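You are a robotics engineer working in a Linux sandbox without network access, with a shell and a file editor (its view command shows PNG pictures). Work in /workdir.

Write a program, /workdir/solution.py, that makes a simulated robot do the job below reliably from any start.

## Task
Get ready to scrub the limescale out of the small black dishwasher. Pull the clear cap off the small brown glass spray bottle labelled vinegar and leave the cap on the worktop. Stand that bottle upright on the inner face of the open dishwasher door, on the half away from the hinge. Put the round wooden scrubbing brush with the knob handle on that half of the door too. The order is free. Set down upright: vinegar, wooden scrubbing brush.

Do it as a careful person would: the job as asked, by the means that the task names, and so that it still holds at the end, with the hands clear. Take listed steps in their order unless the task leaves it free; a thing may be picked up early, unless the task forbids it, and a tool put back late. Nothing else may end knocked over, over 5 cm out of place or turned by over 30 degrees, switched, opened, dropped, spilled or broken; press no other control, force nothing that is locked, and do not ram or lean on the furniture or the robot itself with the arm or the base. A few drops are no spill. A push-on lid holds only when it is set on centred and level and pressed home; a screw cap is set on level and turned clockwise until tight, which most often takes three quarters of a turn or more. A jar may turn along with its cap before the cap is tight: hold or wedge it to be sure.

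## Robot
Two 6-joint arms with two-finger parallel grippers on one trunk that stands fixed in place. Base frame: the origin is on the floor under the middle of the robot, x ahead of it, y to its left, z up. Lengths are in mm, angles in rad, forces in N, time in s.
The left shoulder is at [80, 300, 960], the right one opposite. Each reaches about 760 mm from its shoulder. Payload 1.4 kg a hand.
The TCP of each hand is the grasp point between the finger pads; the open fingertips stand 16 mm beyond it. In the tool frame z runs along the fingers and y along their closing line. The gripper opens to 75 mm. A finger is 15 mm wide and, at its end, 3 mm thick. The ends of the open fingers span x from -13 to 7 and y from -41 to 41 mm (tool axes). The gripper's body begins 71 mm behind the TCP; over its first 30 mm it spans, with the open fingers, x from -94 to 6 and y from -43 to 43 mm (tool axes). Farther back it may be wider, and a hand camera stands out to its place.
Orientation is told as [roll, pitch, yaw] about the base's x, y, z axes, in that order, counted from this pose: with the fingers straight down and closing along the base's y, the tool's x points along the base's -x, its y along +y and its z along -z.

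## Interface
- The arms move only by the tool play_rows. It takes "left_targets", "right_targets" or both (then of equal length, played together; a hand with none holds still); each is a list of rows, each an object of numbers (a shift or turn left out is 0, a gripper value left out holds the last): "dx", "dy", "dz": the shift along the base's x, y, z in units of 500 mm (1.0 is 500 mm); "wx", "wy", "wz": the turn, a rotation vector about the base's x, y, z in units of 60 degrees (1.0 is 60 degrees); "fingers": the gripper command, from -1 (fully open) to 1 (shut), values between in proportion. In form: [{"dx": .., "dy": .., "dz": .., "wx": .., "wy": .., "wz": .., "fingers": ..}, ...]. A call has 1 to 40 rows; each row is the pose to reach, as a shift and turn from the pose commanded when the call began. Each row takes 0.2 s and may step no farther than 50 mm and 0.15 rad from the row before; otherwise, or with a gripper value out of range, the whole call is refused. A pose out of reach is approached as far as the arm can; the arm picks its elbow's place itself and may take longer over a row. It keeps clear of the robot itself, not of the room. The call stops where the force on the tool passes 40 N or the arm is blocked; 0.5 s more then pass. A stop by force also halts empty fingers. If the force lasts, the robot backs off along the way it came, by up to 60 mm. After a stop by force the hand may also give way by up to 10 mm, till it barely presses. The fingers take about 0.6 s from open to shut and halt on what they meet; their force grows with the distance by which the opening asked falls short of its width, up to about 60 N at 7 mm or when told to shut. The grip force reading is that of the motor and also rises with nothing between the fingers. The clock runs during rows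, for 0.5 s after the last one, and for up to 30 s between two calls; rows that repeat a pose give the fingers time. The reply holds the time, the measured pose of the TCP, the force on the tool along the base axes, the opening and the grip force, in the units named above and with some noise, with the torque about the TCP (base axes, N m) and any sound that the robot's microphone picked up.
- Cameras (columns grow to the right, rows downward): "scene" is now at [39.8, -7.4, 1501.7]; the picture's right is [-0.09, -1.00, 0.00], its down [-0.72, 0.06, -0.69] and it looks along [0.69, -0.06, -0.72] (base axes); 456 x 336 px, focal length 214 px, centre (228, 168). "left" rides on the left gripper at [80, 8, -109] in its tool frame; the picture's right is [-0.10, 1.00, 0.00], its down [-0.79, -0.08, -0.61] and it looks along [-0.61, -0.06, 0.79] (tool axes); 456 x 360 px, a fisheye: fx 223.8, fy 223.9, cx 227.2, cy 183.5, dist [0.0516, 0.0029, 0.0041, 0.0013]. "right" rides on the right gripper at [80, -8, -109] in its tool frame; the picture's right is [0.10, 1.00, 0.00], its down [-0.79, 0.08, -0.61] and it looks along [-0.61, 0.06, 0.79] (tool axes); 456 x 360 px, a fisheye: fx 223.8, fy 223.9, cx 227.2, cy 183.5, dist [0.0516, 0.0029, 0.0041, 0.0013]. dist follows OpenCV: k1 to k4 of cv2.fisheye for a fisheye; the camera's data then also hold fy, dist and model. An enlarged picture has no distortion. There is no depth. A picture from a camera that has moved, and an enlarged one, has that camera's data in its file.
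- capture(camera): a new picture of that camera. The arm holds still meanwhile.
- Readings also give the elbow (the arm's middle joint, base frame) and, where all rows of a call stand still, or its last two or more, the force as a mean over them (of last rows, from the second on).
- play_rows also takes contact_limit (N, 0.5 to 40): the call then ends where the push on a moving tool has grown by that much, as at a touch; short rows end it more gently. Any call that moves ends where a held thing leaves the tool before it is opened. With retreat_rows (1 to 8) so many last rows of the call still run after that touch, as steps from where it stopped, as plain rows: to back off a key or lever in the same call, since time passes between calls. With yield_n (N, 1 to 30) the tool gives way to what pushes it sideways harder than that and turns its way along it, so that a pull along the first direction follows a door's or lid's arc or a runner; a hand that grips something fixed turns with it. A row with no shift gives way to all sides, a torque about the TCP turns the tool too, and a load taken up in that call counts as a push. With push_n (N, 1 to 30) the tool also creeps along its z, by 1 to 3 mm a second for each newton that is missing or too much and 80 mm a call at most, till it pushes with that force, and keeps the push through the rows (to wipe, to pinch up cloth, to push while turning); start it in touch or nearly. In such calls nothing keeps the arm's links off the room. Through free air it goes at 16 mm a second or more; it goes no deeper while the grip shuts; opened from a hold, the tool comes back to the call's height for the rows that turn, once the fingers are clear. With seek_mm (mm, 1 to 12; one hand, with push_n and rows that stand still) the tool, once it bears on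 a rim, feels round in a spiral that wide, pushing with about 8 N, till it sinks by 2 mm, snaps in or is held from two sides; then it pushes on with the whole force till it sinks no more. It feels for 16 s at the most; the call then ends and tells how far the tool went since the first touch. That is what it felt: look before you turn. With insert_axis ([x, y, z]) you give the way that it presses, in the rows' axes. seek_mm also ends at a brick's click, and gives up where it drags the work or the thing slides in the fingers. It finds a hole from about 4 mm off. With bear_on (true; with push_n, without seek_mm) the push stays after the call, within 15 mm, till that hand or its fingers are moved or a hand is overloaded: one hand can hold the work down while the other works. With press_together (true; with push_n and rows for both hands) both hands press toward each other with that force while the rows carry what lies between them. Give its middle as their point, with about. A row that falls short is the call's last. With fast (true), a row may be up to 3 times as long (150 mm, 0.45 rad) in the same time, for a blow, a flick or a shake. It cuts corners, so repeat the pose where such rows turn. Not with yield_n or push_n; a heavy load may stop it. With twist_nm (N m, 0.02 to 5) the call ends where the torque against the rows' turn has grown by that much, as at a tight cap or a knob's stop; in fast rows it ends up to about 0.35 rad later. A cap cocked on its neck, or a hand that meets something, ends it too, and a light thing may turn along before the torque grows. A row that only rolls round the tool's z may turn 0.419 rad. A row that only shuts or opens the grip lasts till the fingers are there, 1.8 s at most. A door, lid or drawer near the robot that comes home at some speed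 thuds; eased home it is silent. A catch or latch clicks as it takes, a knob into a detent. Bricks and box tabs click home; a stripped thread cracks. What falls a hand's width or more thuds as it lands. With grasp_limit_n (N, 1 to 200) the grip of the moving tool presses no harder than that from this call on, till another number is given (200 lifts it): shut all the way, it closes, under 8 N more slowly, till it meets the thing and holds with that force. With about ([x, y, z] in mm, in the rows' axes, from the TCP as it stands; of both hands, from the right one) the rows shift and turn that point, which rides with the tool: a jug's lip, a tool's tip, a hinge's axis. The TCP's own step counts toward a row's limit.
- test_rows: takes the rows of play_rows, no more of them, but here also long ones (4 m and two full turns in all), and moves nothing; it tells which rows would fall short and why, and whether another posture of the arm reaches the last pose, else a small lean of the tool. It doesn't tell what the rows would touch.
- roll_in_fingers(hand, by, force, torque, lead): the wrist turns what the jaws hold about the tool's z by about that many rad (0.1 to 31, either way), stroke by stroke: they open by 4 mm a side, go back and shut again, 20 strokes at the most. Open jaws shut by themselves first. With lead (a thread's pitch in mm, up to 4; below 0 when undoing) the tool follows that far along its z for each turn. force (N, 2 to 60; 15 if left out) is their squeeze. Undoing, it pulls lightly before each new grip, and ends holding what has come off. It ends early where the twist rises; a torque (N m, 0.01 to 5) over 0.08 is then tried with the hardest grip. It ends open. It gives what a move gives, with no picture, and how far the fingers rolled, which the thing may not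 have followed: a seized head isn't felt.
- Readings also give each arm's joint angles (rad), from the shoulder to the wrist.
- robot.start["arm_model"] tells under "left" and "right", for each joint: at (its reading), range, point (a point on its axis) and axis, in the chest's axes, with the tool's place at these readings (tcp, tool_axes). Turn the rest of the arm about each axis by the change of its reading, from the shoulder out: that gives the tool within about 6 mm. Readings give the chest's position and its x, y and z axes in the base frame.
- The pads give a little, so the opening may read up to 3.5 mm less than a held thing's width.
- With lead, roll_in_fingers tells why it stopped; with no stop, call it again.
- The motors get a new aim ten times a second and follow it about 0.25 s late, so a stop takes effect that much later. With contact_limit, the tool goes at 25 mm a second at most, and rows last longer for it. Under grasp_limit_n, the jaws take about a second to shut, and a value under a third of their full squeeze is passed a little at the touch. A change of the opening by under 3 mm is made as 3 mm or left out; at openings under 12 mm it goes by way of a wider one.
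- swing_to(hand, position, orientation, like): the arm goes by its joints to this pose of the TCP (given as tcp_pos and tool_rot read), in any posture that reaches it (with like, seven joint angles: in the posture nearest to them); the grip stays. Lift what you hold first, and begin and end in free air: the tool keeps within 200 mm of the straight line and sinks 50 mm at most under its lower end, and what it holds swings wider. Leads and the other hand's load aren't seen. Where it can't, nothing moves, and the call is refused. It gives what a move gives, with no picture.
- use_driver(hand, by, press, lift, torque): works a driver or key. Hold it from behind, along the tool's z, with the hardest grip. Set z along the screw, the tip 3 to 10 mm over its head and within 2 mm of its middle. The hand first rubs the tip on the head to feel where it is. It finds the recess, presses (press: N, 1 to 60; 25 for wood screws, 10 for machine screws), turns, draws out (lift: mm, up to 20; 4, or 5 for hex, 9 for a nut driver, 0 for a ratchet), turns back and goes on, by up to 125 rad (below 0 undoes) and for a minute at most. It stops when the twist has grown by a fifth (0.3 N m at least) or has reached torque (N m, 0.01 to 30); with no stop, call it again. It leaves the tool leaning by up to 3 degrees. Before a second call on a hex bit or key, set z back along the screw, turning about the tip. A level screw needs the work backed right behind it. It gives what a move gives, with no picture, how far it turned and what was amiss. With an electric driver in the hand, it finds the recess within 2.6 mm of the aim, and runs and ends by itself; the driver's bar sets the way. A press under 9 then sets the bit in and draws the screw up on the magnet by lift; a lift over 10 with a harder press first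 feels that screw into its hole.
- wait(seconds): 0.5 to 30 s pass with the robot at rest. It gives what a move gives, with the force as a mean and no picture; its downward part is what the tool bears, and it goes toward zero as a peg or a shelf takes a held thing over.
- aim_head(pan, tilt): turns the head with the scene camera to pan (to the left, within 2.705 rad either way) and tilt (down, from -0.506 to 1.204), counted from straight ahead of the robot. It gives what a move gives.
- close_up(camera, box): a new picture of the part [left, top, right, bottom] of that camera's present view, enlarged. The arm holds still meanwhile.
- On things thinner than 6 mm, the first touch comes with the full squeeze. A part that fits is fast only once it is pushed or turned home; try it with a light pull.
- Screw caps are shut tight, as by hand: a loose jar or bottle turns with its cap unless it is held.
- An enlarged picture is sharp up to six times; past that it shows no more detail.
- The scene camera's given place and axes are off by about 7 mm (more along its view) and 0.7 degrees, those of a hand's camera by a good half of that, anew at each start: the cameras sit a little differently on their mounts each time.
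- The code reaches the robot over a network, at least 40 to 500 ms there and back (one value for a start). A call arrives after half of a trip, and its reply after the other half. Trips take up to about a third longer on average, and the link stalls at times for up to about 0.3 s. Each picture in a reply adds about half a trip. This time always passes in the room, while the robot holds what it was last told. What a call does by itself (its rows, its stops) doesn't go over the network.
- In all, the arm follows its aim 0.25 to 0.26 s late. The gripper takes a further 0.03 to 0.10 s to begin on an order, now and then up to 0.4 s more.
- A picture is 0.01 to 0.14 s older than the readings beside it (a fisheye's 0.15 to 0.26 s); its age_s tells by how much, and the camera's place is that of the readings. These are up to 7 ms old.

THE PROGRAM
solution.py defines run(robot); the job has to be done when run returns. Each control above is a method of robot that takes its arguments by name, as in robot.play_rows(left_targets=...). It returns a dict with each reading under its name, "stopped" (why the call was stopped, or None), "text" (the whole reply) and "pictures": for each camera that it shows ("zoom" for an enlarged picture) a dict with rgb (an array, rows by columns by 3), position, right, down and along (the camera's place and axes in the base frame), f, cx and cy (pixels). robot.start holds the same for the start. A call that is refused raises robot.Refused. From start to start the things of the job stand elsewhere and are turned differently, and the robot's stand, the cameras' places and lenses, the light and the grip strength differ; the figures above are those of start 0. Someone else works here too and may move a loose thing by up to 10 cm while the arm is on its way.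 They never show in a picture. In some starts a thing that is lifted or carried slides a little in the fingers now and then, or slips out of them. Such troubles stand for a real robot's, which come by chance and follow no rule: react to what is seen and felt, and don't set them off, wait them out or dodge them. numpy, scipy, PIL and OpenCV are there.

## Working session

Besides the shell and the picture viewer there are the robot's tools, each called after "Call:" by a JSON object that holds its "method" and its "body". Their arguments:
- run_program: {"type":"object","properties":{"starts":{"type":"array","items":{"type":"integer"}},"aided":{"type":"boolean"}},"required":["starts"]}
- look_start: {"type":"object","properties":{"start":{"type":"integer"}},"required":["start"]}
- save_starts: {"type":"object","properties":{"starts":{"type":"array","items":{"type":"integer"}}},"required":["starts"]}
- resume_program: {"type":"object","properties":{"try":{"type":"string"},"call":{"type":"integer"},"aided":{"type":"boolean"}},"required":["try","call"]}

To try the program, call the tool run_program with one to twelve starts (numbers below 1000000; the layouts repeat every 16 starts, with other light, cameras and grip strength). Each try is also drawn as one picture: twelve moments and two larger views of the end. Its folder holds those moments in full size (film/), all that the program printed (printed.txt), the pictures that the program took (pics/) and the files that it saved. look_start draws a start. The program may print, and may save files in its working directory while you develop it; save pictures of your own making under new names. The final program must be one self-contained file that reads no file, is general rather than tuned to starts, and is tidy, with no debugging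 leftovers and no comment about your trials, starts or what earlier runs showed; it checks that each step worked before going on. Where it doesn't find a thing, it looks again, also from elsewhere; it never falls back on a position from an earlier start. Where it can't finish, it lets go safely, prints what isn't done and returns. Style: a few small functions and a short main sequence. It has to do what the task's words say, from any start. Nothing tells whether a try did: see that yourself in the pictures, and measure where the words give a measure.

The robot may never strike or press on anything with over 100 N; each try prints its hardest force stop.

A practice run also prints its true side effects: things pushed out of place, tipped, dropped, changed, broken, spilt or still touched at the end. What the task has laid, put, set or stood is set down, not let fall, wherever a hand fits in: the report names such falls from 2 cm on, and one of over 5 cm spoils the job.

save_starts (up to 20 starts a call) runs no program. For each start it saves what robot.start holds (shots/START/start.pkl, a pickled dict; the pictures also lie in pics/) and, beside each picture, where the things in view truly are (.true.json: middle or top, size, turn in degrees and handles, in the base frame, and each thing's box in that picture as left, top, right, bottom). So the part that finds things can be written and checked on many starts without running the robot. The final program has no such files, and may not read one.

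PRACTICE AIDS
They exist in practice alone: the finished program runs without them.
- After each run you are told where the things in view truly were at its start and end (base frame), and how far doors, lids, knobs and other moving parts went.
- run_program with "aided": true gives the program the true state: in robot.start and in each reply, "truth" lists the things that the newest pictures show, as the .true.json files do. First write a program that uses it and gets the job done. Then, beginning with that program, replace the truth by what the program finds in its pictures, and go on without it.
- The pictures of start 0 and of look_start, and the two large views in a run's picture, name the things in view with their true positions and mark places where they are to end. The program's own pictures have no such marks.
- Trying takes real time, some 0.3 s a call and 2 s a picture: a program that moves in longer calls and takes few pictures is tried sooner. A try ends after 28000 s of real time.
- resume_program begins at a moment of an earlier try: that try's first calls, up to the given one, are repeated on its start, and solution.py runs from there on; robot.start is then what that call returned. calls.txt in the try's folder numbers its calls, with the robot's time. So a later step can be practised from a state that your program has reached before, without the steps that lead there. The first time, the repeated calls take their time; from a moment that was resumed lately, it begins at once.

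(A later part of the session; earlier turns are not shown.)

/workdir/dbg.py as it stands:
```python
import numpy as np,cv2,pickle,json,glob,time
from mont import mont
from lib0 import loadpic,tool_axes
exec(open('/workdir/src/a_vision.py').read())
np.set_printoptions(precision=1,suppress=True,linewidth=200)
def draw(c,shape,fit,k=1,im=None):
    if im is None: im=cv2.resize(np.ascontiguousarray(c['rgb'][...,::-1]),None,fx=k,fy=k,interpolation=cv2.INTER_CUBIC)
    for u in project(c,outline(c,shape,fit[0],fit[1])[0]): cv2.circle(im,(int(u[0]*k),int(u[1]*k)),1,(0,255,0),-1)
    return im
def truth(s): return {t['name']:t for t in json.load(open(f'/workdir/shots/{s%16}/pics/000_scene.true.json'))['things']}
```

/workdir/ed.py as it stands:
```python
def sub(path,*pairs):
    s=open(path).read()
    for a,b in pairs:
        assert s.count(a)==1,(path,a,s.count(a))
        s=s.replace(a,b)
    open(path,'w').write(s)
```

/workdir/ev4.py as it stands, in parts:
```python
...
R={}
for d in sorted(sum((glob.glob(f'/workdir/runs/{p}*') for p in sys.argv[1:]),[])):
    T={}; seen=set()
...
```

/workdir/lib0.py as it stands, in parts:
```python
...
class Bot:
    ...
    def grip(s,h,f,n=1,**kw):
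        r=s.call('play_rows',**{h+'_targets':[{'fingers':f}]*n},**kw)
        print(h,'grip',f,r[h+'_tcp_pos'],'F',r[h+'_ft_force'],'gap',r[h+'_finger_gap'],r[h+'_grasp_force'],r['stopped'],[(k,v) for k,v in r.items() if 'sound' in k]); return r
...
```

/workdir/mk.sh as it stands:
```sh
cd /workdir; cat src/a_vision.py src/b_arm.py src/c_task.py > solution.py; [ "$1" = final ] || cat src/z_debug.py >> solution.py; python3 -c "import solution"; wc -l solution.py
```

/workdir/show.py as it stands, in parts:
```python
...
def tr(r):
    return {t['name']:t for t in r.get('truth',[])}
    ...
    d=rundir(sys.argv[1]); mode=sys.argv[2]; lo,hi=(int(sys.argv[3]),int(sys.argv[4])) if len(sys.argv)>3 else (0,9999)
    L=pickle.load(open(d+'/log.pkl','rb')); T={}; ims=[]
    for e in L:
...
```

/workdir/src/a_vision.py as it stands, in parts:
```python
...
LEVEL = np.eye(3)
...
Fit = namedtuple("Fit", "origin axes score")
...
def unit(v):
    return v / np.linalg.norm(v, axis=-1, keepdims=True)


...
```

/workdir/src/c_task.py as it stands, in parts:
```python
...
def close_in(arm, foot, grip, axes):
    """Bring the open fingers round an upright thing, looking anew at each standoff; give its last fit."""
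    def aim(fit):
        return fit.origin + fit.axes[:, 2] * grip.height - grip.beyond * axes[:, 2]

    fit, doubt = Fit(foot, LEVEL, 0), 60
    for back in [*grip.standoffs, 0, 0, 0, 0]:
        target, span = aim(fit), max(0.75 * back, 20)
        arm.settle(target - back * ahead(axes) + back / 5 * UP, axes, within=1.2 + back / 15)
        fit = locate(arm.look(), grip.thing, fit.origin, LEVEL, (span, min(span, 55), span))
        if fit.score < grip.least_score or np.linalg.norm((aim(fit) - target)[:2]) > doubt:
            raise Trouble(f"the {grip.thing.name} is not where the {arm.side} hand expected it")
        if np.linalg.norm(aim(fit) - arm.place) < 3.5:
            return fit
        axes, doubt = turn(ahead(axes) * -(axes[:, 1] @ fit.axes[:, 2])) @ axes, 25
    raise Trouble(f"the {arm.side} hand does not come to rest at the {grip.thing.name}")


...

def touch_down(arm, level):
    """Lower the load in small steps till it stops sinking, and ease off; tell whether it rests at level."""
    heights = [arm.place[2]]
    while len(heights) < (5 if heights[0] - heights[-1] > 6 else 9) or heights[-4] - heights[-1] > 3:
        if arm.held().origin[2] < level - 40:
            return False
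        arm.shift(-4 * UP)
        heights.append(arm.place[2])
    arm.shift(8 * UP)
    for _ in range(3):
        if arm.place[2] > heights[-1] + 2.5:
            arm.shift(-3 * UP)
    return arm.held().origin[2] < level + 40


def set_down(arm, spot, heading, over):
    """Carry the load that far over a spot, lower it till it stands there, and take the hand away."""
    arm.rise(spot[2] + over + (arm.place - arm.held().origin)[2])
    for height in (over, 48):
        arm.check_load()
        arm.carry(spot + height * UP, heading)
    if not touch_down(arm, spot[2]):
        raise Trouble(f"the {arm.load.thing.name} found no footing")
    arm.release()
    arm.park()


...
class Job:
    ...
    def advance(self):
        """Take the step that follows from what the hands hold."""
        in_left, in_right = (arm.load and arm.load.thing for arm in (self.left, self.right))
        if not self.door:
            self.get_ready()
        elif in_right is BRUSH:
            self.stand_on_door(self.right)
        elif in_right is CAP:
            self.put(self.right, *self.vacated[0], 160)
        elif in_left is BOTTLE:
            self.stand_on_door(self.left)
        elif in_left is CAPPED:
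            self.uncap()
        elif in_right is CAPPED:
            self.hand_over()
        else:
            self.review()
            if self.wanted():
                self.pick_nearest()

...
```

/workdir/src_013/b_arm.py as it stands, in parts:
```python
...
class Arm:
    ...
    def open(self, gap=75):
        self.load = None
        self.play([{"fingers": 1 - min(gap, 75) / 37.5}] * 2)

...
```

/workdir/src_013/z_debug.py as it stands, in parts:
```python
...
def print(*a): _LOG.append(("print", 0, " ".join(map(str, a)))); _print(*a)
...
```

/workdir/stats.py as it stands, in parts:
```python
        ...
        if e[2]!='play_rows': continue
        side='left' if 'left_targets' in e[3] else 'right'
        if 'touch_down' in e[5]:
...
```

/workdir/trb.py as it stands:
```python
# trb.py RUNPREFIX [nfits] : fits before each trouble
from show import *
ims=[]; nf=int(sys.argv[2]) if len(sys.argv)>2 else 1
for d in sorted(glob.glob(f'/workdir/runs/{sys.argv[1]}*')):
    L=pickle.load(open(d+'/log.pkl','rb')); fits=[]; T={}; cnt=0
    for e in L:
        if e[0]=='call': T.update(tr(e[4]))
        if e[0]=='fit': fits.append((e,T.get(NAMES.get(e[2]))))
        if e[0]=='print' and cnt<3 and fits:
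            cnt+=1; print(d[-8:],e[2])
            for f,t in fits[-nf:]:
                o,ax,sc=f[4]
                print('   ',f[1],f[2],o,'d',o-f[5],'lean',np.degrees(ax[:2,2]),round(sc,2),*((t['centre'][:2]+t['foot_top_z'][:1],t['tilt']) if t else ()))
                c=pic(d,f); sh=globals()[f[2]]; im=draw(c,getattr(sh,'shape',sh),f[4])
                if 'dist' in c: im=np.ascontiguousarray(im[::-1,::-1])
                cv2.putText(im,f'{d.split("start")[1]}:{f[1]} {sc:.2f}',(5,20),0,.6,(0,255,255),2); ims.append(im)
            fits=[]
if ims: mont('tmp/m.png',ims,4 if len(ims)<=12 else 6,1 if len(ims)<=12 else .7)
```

Call:
{"method": "run_program", "body": {"starts": [15,0,2,4,5,8], "aided": true}}

```text
start 15: the program ran to its end; ended at 230 s after 170 calls; force stops 0; side effects: none; picture: runs/014_start15/film.png
truly, at the start (base frame, mm): vinegar mister middle [620.0, -229.0, 915.0], turned -12.0 degrees; open dishwasher door top [555.0, 251.0, 1008.0], turned 0.0 degrees; wooden scrubbing brush middle [600.0, -150.0, 907.0], turned 0.0 degrees; vinegar mister cap middle [620.0, -229.0, 978.0], turned -12.0 degrees; vinegar mister button middle [620.0, -229.0, 981.0], slid to -0.0 (shut 0.0, open 4.0); dishwasher door middle [631.0, 250.0, 987.0], turned to 89.0 degrees (shut 0.0, open 89.0)
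truly, at the end (base frame, mm): vinegar mister middle [536.0, 306.0, 1064.0], turned 161.0 degrees; open dishwasher door top [555.0, 251.0, 1008.0], turned 0.0 degrees; wooden scrubbing brush middle [556.0, 185.0, 1055.0], turned 40.0 degrees; vinegar mister button middle [537.0, 306.0, 1130.0], slid to -0.0 (shut 0.0, open 4.0); dishwasher door middle [631.0, 251.0, 987.0], turned to 89.0 degrees (shut 0.0, open 89.0); potted plant middle [374.0, 909.0, 1185.0], turned 0.0 degrees
truly, parts that move: vinegar mister button slides from 0 (shut) to 4 (open) mm: -0 at the start, -0 to -0 on the way, -0 at the end; dishwasher door turns from 0 (shut) to 89 (open) degrees: 89 at the start, 89 to 89 on the way, 89 at the end; start key slides from 0 (shut) to 2 (open) mm: -0 at the start, -0 to -0 on the way, -0 at the end; power key slides from 0 (shut) to 2 (open) mm: -0 at the start, -0 to -0 on the way, -0 at the end; top kitchen unit drawer slides from 0 (shut) to 655 (open) mm: 0 at the start, 0 to 0 on the way, 0 at the end; second kitchen unit drawer slides from 0 (shut) to 655 (open) mm: 0 at the start, 0 to 0 on the way, 0 at the end; sign slider slides from 0 (shut) to 58 (open) mm: 0 at the start, 0 to 0 on the way, 0 at the end; tub light button slides from 0 (shut) to 2 (open) mm: -0 at the start, -0 to -0 on the way, -0 at the end

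start 0: the program ran to its end; ended at 256 s after 195 calls; force stops 0; side effects: none; picture: runs/014_start0/film.png
truly, at the start (base frame, mm): vinegar mister middle [757.0, -175.0, 915.0], turned -176.0 degrees; open dishwasher door top [555.0, 201.0, 1008.0], turned 0.0 degrees; wooden scrubbing brush middle [600.0, -200.0, 907.0], turned 0.0 degrees; dishwasher door middle [631.0, 200.0, 987.0], turned to 89.0 degrees (shut 0.0, open 89.0); vinegar mister cap middle [757.0, -175.0, 978.0], turned -176.0 degrees
truly, at the end (base frame, mm): vinegar mister middle [541.0, 259.0, 1064.0], turned -9.0 degrees; open dishwasher door top [555.0, 201.0, 1008.0], turned 0.0 degrees; wooden scrubbing brush middle [549.0, 144.0, 1055.0], turned 26.0 degrees; vinegar mister button middle [542.0, 259.0, 1129.0], slid to -0.0 (shut 0.0, open 4.0); potted plant middle [374.0, 859.0, 1185.0], turned 0.0 degrees
truly, parts that move: dishwasher door turns from 0 (shut) to 89 (open) degrees: 89 at the start, 89 to 89 on the way, 89 at the end; vinegar mister button slides from 0 (shut) to 4 (open) mm: -0 at the start, -0 to -0 on the way, -0 at the end; start key slides from 0 (shut) to 2 (open) mm: -0 at the start, -0 to -0 on the way, -0 at the end; power key slides from 0 (shut) to 2 (open) mm: -0 at the start, -0 to -0 on the way, -0 at the end; top kitchen unit drawer slides from 0 (shut) to 655 (open) mm: 0 at the start, 0 to 0 on the way, 0 at the end; pepper jar clip turns from 0 (shut) to 80 (open) degrees: -0 at the start, -0 to -0 on the way, -0 at the end; water tank slides from 0 (shut) to 200 (open) mm: 0 at the start, 0 to 0 on the way, 0 at the end; tub light button slides from 0 (shut) to 2 (open) mm: -0 at the start, -0 to -0 on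 the way, -0 at the end
Trouble: the brush is not where the right hand expected it

start 2: the program ran to its end; ended at 241 s after 185 calls; force stops 0; side effects: none; picture: runs/014_start2/film.png
truly, at the start (base frame, mm): vinegar mister middle [681.0, -214.0, 915.0], turned -37.0 degrees; open dishwasher door top [555.0, 201.0, 1008.0], turned 0.0 degrees; wooden scrubbing brush middle [600.0, -200.0, 907.0], turned 0.0 degrees; dishwasher door middle [631.0, 200.0, 987.0], turned to 89.0 degrees (shut 0.0, open 89.0)
truly, at the end (base frame, mm): vinegar mister middle [546.0, 264.0, 1063.0], turned 140.0 degrees; open dishwasher door top [555.0, 201.0, 1008.0], turned 0.0 degrees; wooden scrubbing brush middle [544.0, 147.0, 1055.0], turned 31.0 degrees; vinegar mister button middle [548.0, 264.0, 1129.0], slid to -0.0 (shut 0.0, open 4.0); potted plant middle [374.0, 859.0, 1185.0], turned 0.0 degrees; vinegar mister cap middle [612.0, -197.0, 874.0], turned -5.0 degrees
truly, parts that move: dishwasher door turns from 0 (shut) to 89 (open) degrees: 89 at the start, 89 to 89 on the way, 89 at the end; vinegar mister button slides from 0 (shut) to 4 (open) mm: -0 at the start, -0 to -0 on the way, -0 at the end; start key slides from 0 (shut) to 2 (open) mm: -0 at the start, -0 to -0 on the way, -0 at the end; power key slides from 0 (shut) to 2 (open) mm: -0 at the start, -0 to -0 on the way, -0 at the end; top kitchen unit drawer slides from 0 (shut) to 655 (open) mm: 0 at the start, 0 to 0 on the way, 0 at the end; second kitchen unit drawer slides from 0 (shut) to 655 (open) mm: 0 at the start, 0 to 0 on the way, 0 at the end; sign slider slides from 0 (shut) to 58 (open) mm: 0 at the start, 0 to 0 on the way, 0 at the end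; tub light button slides from 0 (shut) to 2 (open) mm: -0 at the start, -0 to -0 on the way, -0 at the end

start 4: the program ran to its end; ended at 311 s after 192 calls; force stops 0; side effects: none; picture: runs/014_start4/film.png
truly, at the start (base frame, mm): vinegar mister middle [742.0, -309.0, 915.0], turned -51.0 degrees; open dishwasher door top [555.0, 201.0, 1008.0], turned 0.0 degrees; wooden scrubbing brush middle [600.0, -200.0, 907.0], turned 0.0 degrees; dishwasher door middle [631.0, 200.0, 987.0], turned to 89.0 degrees (shut 0.0, open 89.0); vinegar mister cap middle [742.0, -309.0, 978.0], turned -51.0 degrees; vinegar mister button middle [742.0, -309.0, 981.0], slid to -0.0 (shut 0.0, open 4.0)
truly, at the end (base frame, mm): vinegar mister middle [535.0, 260.0, 1064.0], turned 128.0 degrees; open dishwasher door top [555.0, 201.0, 1008.0], turned 0.0 degrees; wooden scrubbing brush middle [542.0, 147.0, 1055.0], turned 39.0 degrees; vinegar mister button middle [536.0, 260.0, 1130.0], slid to -0.0 (shut 0.0, open 4.0); potted plant middle [374.0, 859.0, 1185.0], turned 0.0 degrees; vinegar mister cap middle [601.0, -264.0, 874.0], turned -44.0 degrees
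truly, parts that move: dishwasher door turns from 0 (shut) to 89 (open) degrees: 89 at the start, 89 to 89 on the way, 89 at the end; vinegar mister button slides from 0 (shut) to 4 (open) mm: -0 at the start, -0 to -0 on the way, -0 at the end; start key slides from 0 (shut) to 2 (open) mm: -0 at the start, -0 to -0 on the way, -0 at the end; power key slides from 0 (shut) to 2 (open) mm: -0 at the start, -0 to -0 on the way, -0 at the end; top kitchen unit drawer slides from 0 (shut) to 655 (open) mm: 0 at the start, 0 to 0 on the way, 0 at the end; second kitchen unit drawer slides from 0 (shut) to 655 (open) mm: 0 at the start, 0 to 0 on the way, 0 at the end; sign slider slides from 0 (shut) to 58 (open) mm: 0 at the start, 0 to 0 on the way, 0 at the end; tub light button slides from 0 (shut) to 2 (open) mm: -0 at the start, -0 to -0 on the way, -0 at the end
Trouble: the brush is not where the right hand expected it

start 5: the program ran to its end; ended at 367 s after 212 calls; force stops 0; side effects: none; picture: runs/014_start5/film.png
truly, at the start (base frame, mm): vinegar mister middle [654.0, -128.0, 915.0], turned -27.0 degrees; open dishwasher door top [555.0, 201.0, 1008.0], turned 0.0 degrees; wooden scrubbing brush middle [600.0, -200.0, 907.0], turned 0.0 degrees; vinegar mister cap middle [654.0, -128.0, 978.0], turned -27.0 degrees; vinegar mister button middle [654.0, -128.0, 981.0], slid to -0.0 (shut 0.0, open 4.0); dishwasher door middle [631.0, 200.0, 987.0], turned to 89.0 degrees (shut 0.0, open 89.0)
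truly, at the end (base frame, mm): vinegar mister middle [537.0, 256.0, 1064.0], turned 136.0 degrees; open dishwasher door top [555.0, 201.0, 1008.0], turned 0.0 degrees; wooden scrubbing brush middle [548.0, 130.0, 1055.0], turned 37.0 degrees; vinegar mister button middle [539.0, 256.0, 1130.0], slid to -0.0 (shut 0.0, open 4.0); potted plant middle [374.0, 859.0, 1185.0], turned 0.0 degrees; vinegar mister cap middle [655.0, -247.0, 874.0], turned -38.0 degrees
truly, parts that move: vinegar mister button slides from 0 (shut) to 4 (open) mm: -0 at the start, -0 to -0 on the way, -0 at the end; dishwasher door turns from 0 (shut) to 89 (open) degrees: 89 at the start, 89 to 89 on the way, 89 at the end; top kitchen unit drawer slides from 0 (shut) to 655 (open) mm: 0 at the start, 0 to 0 on the way, 0 at the end; start key slides from 0 (shut) to 2 (open) mm: -0 at the start, -0 to -0 on the way, -0 at the end; power key slides from 0 (shut) to 2 (open) mm: -0 at the start, -0 to -0 on the way, -0 at the end; second kitchen unit drawer slides from 0 (shut) to 655 (open) mm: 0 at the start, 0 to 0 on the way, 0 at the end; sign slider slides from 0 (shut) to 58 (open) mm: 0 at the start, 0 to 0 on the way, 0 at the end; tub light button slides from 0 (shut) to 2 (open) mm: -0 at the start, -0 to -0 on the way, -0 at the end
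Trouble: the brush is not where the right hand expected it
Trouble: the left hand does not come to rest at the capped bottle

start 8: the program ran to its end; ended at 246 s after 187 calls; force stops 0; side effects: none; picture: runs/014_start8/film.png
truly, at the start (base frame, mm): vinegar mister middle [618.0, -141.0, 915.0], turned -117.0 degrees; open dishwasher door top [455.0, 301.0, 1008.0], turned 0.0 degrees; wooden scrubbing brush middle [500.0, -100.0, 907.0], turned 0.0 degrees; vinegar mister cap middle [618.0, -141.0, 978.0], turned -117.0 degrees; vinegar mister button middle [618.0, -141.0, 981.0], slid to -0.0 (shut 0.0, open 4.0); dishwasher door middle [531.0, 300.0, 987.0], turned to 89.0 degrees (shut 0.0, open 89.0); top kitchen unit drawer middle [723.0, -275.0, 733.0], slid to 0.0 (shut 0.0, open 655.0); spray arm middle [745.0, -420.0, 868.0], turned 84.0 degrees; second kitchen unit drawer middle [723.0, -275.0, 600.0], slid to 0.0 (shut 0.0, open 655.0); nail brush middle [815.0, -430.0, 877.0], turned 88.0 degrees
truly, at the end (base frame, mm): vinegar mister middle [432.0, 364.0, 1064.0], turned 46.0 degrees; open dishwasher door top [455.0, 301.0, 1008.0], turned 0.0 degrees; wooden scrubbing brush middle [449.0, 243.0, 1055.0], turned 28.0 degrees; vinegar mister button middle [433.0, 364.0, 1130.0], slid to -0.0 (shut 0.0, open 4.0); dishwasher door middle [531.0, 301.0, 987.0], turned to 89.0 degrees (shut 0.0, open 89.0); spray arm middle [745.0, -420.0, 868.0], turned 84.0 degrees; sponge middle [730.0, -620.0, 876.0]
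truly, parts that move: vinegar mister button slides from 0 (shut) to 4 (open) mm: -0 at the start, -0 to -0 on the way, -0 at the end; dishwasher door turns from 0 (shut) to 89 (open) degrees: 89 at the start, 89 to 89 on the way, 89 at the end; top kitchen unit drawer slides from 0 (shut) to 655 (open) mm: 0 at the start, 0 to 0 on the way, 0 at the end; second kitchen unit drawer slides from 0 (shut) to 655 (open) mm: 0 at the start, 0 to 0 on the way, 0 at the end; start key slides from 0 (shut) to 2 (open) mm: -0 at the start, -0 to -0 on the way, -0 at the end; power key slides from 0 (shut) to 2 (open) mm: -0 at the start, -0 to -0 on the way, -0 at the end; sign slider slides from 0 (shut) to 58 (open) mm: 0 at the start, 0 to 0 on the way, 0 at the end; tub light button slides from 0 (shut) to 2 (open) mm: -0 at the start, -0 to -0 on the way, -0 at the end
```

```bash
cd /workdir && python3 stats.py 014 && python3 trb.py 014 3
```

```text
014_start0
   r 29.1 10 7 8 6 5 5 2 -0 1 -4 0 3 | (1008.0, 2)
   pull 7 pop F 9.7 L [255.8, 12.3, 992.2] 43.2 20.4
   r 20.1 4 4 5 3 5 4 4 4 4 4 4 6 2 2 0 -0 -0 | (860.0, 2)
   l 43.2 3 4 4 3 4 2 5 3 3 3 3 2 0 0 -0 | (1007.0, 3)
014_start15
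   r 29.6 1 10 10 4 4 7 4 4 -0 0 -1 1 | (1008.0, 10)
   pull 4 pop F 3.4 L [269.7, -8.5, 1021.6] 43.3 19.6
   r 19.2 5 3 5 4 3 4 3 5 4 4 4 3 3 -0 0 -0 | (860.0, 3)
   l 41.8 5 3 4 4 4 4 2 1 -0 -0 | (1007.0, 6)
014_start2
   r 29.2 10 7 8 7 3 5 4 2 6 3 0 0 -1 | (1009.0, 2)
   pull 5 pop F 6.0 L [259.3, 0.8, 1009.8] 43.2 20.8
   r 20.0 4 5 4 4 4 4 4 5 4 4 4 4 4 4 -0 0 1 -0 | (860.0, 2)
   l 43.2 3 3 4 2 3 3 4 4 4 4 4 4 4 5 3 4 3 -0 -0 -0 -0 | (1006.0, 10)
014_start4
   r 29.3 8 4 12 6 12 3 4 3 0 -0 0 -1 | (1009.0, 2)
   pull 3 pop F 2.3 L [267.3, -6.9, 1024.9] 42.9 20.9
   r 20.9 2 2 4 3 5 3 6 4 4 4 3 5 4 1 0 0 -0 | (860.0, 3)
   l 42.9 4 2 4 3 2 4 4 4 3 4 5 4 3 -0 0 -0 | (1007.0, 5)
014_start5
   r 29.4 16 8 2 0 -0 -5 2 4 | (1008.0, 1)
   pull 6 pop F 7.8 L [258.0, 3.4, 1008.0] 43.4 20.8
   r 20.8 5 1 3 3 5 3 4 4 4 4 1 -0 0 -0 | (860.0, 2)
   l 43.4 4 4 3 4 3 2 2 3 4 5 2 0 -0 -0 | (1008.0, 2)
014_start8
   2 ['rise', 'move', 'shift'] None None ['row 9 (row 9: joint 4 at its end (1 is at the shoulder); sho']
   6 ['get_ready', 'move', 'shift'] None None ['row 1 (row 1: joint 4 at its end (1 is at the shoulder); sho']
   r 29.6 7 15 5 4 3 8 2 -0 -0 -2 | (1011.0, 4)
   pull 7 pop F 8.2 L [257.8, 5.0, 976.5] 43.3 20.7
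   r 20.7 2 4 4 4 4 4 4 4 4 5 4 4 1 0 0 -0 | (860.0, 2)
   l 42.9 4 4 4 4 4 4 3 4 4 4 3 3 4 1 0 -0 -0 | (1008.0, 1)
4_start0 Trouble: the brush is not where the right hand expected it
    23 BRUSH [ 601.1 -194.8  857.8] d [-3.9  2.7 -2.2] lean [ 1.  -1.3] 0.82 [600.0, -200.0, 860.0] 0
    25 BRUSH [ 600.  -197.8  857.9] d [-1.1 -3.   0.1] lean [ 1.6 -1.4] 0.83 [600.0, -200.0, 860.0] 0
    27 BRUSH [ 597.3 -184.9  837. ] d [ -2.7  12.9 -20.9] lean [-1.3 -9. ] 0.45 [590.0, -142.0, 860.0] 0
4_start4 Trouble: the brush is not where the right hand expected it
    23 BRUSH [ 605.3 -201.6  849.9] d [  7.7   0.9 -10.1] lean [0.8 2.3] 0.85 [600.0, -200.0, 860.0] 0
    26 BRUSH [ 602.4 -202.4  851.7] d [-2.9 -0.8  1.8] lean [2.3 2.3] 0.81 [600.0, -200.0, 860.0] 0
    28 BRUSH [ 588.6 -225.4  858.4] d [-13.8 -23.    6.7] lean [-2.3  5.5] 0.52 [593.0, -265.0, 860.0] 0
4_start5 Trouble: the brush is not where the right hand expected it
    23 BRUSH [ 592.9 -197.5  882.7] d [-1.4  4.6 22.7] lean [0.4 1.5] 0.79 [600.0, -200.0, 860.0] 0
    25 BRUSH [ 594.5 -197.9  880.6] d [ 1.6 -0.4 -2.1] lean [-0.1  0.9] 0.8 [600.0, -200.0, 860.0] 0
    27 BRUSH [ 604.  -184.3  867.7] d [  9.5  13.6 -12.9] lean [ 2.1 -3.1] 0.45 [651.0, -248.0, 860.0] 0
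4_start5 Trouble: the left hand does not come to rest at the capped bottle
    113 CAPPED [ 276.   -45.7 1032.1] d [-3.6  7.5 -4.6] lean [2.4 5.1] 0.52 [278.0, -41.0, 1024.0] 4
    116 CAPPED [ 279.8  -50.  1035.4] d [ 3.8 -4.3  3.3] lean [0.2 0.2] 0.51 [278.0, -41.0, 1024.0] 4
    119 CAPPED [ 275.3  -44.6 1029.8] d [-4.5  5.4 -5.7] lean [2.  1.6] 0.54 [278.0, -41.0, 1024.0] 4
```

View /workdir/tmp/m.png

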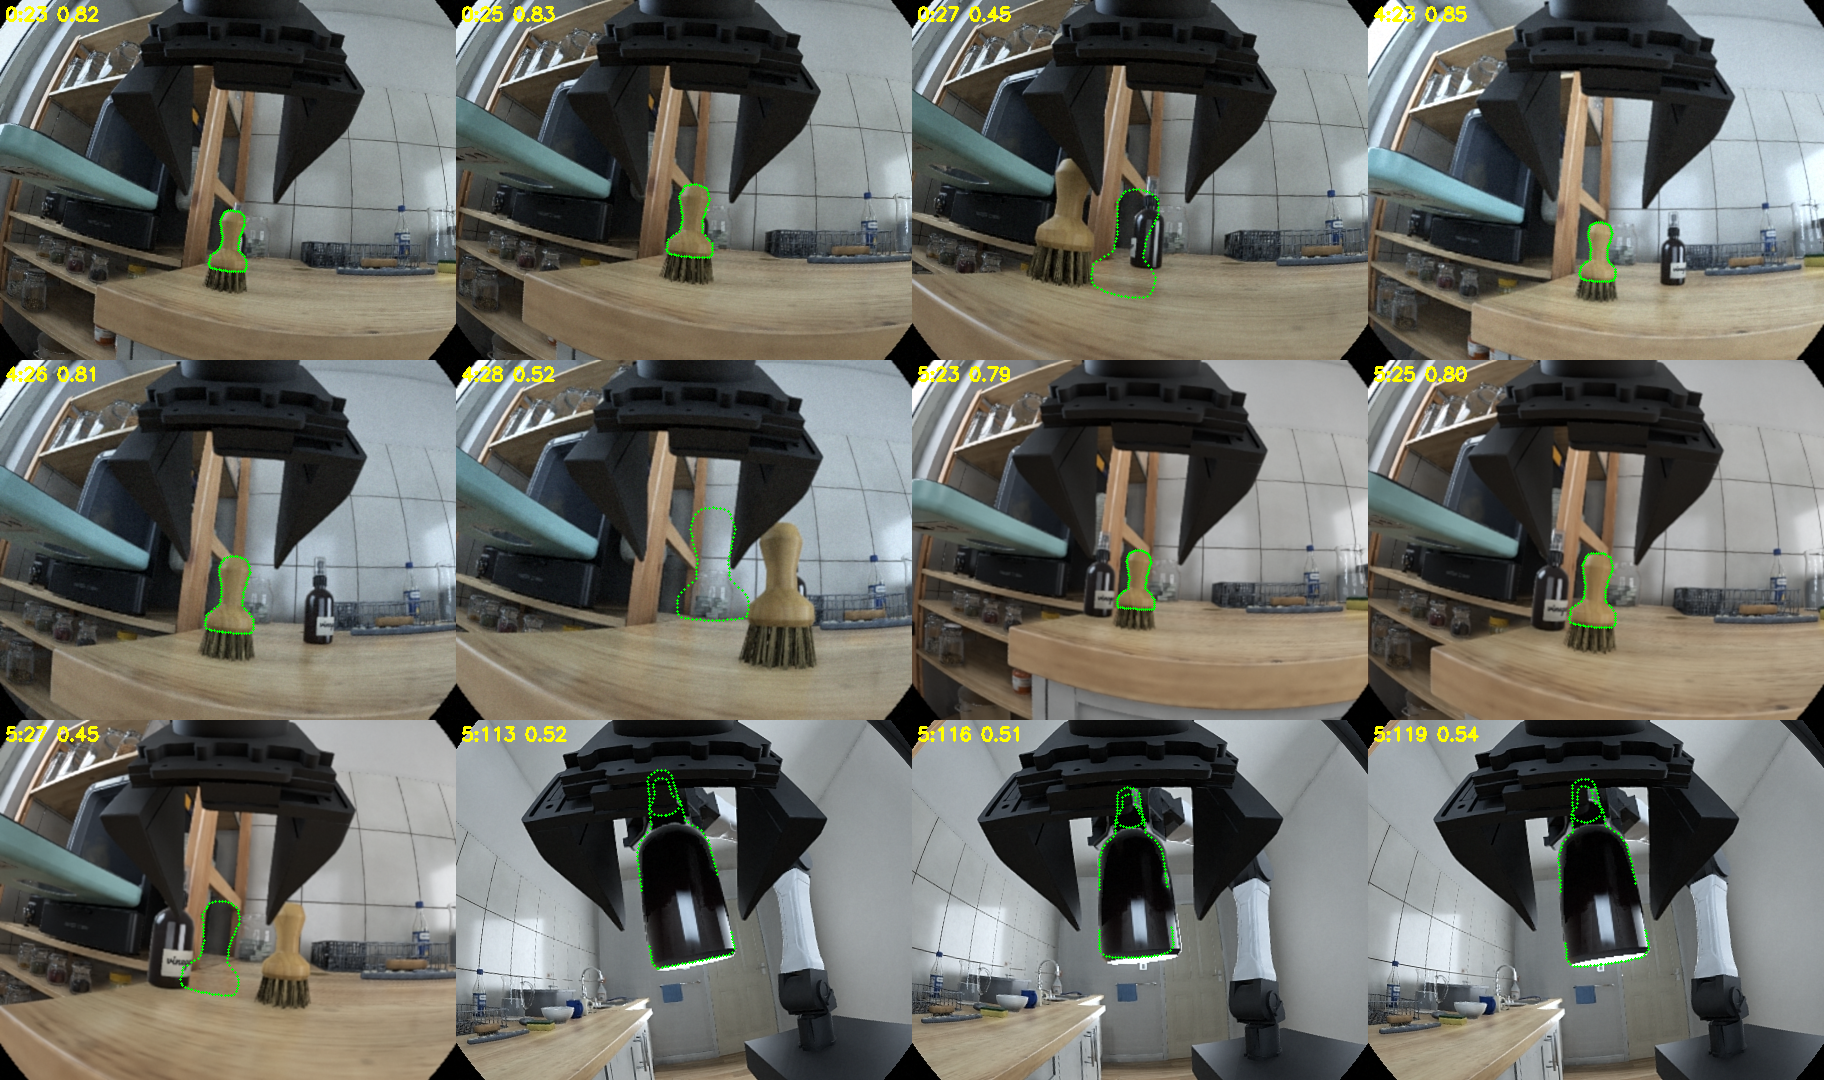

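```bash
cd /workdir && cat > tilt.py <<'E'
from show import *
def ax(T):
    a,b=T.get('vinegar mister'),T.get('vinegar mister button')
    return np.degrees(unit(np.array(b['centre'])-a['centre'])[:2]).round() if a and b else (a or {}).get('tilt')
for d in sorted(sum((glob.glob(f'/workdir/runs/{p}*') for p in sys.argv[1:]),[])):
    R={}
    for e in pickle.load(open(d+'/log.pkl','rb')):
        if e[0]=='call':
            last=e
            if 'touch_down' in e[5] and 'left_targets' in e[3]: R['touch']=(ax(tr(e[4])),)
        if e[0]=='fit' and e[2] in('BOTTLE','CAPPED') and 'dist' in e[3]:
            k='down' if 'set_down' in last[5] else 'cap' if 'uncap' in last[5] else 'over' if 'hand_over' in last[5] and 'grasp' in last[5] else 'pick' if 'grasp' in last[5] else None
            if k: R[k]=(ax(tr(last[4])),np.degrees(e[4][1][:2,2]).round())
    print(d[-11:],*(f"{k} "+' s'.join(str(x).replace('.','') for x in v) for k,v in R.items()))
E
python3 tilt.py 013 014; python3 - <<'E'
import pickle
L=pickle.load(open('/workdir/runs/014_start2/log.pkl','rb'))
print([t for e in L if e[0]=='call' for t in e[4].get('truth',[]) if t['name']=='vinegar mister'][-20])
E
```

```text
/013_start1 pick [0 0] s[-5 -2] over [3 0] s[1 1] cap [ 4 -1] s[ 4 -6] down [ 5 -2] s[-1  1] touch [ 3 -2]
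013_start12 pick [0 0] s[-6  3] over [5 1] s[5 1] cap [6 1] s[ 0 -4] down [-1  7] s[-1  7] touch [-4  8]
013_start15 pick [0 0] s[-0 -1] over [0 1] s[-2  5] down [-3  0] s[-2 -2]
/013_start6 pick [0 0] s[-5 -1] over [ 2 -4] s[-1  0] cap [ 3 -4] s[ 1 -8] down [ 4 -2] s[ 5 -1] touch [-3  0]
/013_start7 pick [0 0] s[4 1] over [-4  2] s[-4 -2] cap [-2  1] s[3 2] down [ 3 -4] s[-1 -2] touch [ 5 -5]
/013_start9 pick [0 0] s[1 0] over [-1 -1] s[0 7] cap [ 1 -3] s[ 2 -2] down [ 1 -5] s[-8 -4] touch [0 0]
/014_start0 pick [0 0] s[-2 -2] over [0 2] s[-2  2] cap [1 2] s[ 3 -1] down [ 4 -1] s[-3 -3] touch [3 1]
014_start15 pick [0 0] s[-0 -2] over [-1  3] s[-1  1] cap [-1  3] s[3 1] down [ 6 -4] s[-3 -1] touch [ 4 -3]
/014_start2 pick [0 0] s[ 0 -0] over [-3  0] s[ 1 -2] cap [-2 -1] s[ 0 -0] down [-4  0] s[ 5 -0] touch [-10   2]
/014_start4 pick [0 0] s[-1  2] over [-2  2] s[-5  3] cap [0 0] s[-1 -0] down [-1 -3] s[-8 -2] touch [ 2 -3]
/014_start5 pick [0 0] s[-3 -1] over [4 0] s[2 1] cap [3 1] s[ 1 -3] down [2 3] s[-1  5] touch [0 1]
/014_start8 pick [0 0] s[-1 -3] over [0 0] s[1 2] cap [1 0] s[ 3 -2] down [-2  0] s[-8  2] touch [ 1 -1]
{'name': 'vinegar mister', 'centre': [524.0, 265.0, 1074.0], 'size': [46.0, 46.0, 111.0], 'yaw': 136.0, 'tilt': 8, 'foot_top_z': [1014.0, 1133.0]}
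```

```bash
cd /workdir && python3 - <<'E'
from ed import sub
sub('src/c_task.py',
('''    fit, doubt = Fit(foot, LEVEL, 0), 60
    for back in [*grip.standoffs, 0, 0, 0, 0]:
''','''    fit, doubt = Fit(foot, LEVEL, 0), 60
    for back, near in [(back, 0) for back in grip.standoffs] + [(0, near) for near in (3.5, 4, 6, 8)]:
'''),
('if np.linalg.norm(aim(fit) - arm.place) < 3.5:','if np.linalg.norm(aim(fit) - arm.place) < near:'))
E
sh mk.sh; python3 show.py 014_start8 c 0 12 | cut -c1-200
```

```text
711 solution.py
1 get_rea R d-158,0,20 p244.1,-301.5,901.0 r0.3,-0.4,0.0 F4.5,0.3,1.3 g74.9 
2 rise R d0,0,129 p239.3,-300.9,1029.8 r0.3,-0.3,-0.1 F-2.6,-0.6,-2.0 g74.9  right hand out of reach, approrow 9 (row 9: joint 4 at its end (1 is at the shoulder); short by 4.0 
3 get_rea R d161,-179,100 p399.5,-478.9,1134.2 r-1.0,-65.1,-26.7 F1.4,-0.6,3.8 g74.9 
4 open R d0,0,0 p399.6,-478.9,1133.0 r-1.0,-65.0,-26.7 F0.3,0.1,1.7 g74.9 
6 get_rea L d2,0,20 p237.6,461.3,1034.0 r-0.1,-0.3,0.4 F-0.7,-0.7,-1.8 g74.9  left hand out of reach, approarow 1 (row 1: joint 4 at its end (1 is at the shoulder); short by 19.0
7 get_rea L d92,59,116 p331.1,518.3,1149.4 r0.1,-54.6,29.6 F2.0,0.7,1.8 g74.9 
8 open L d0,0,0 p331.0,518.3,1149.4 r0.1,-54.6,29.6 F0.7,0.4,1.1 g74.9 
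```

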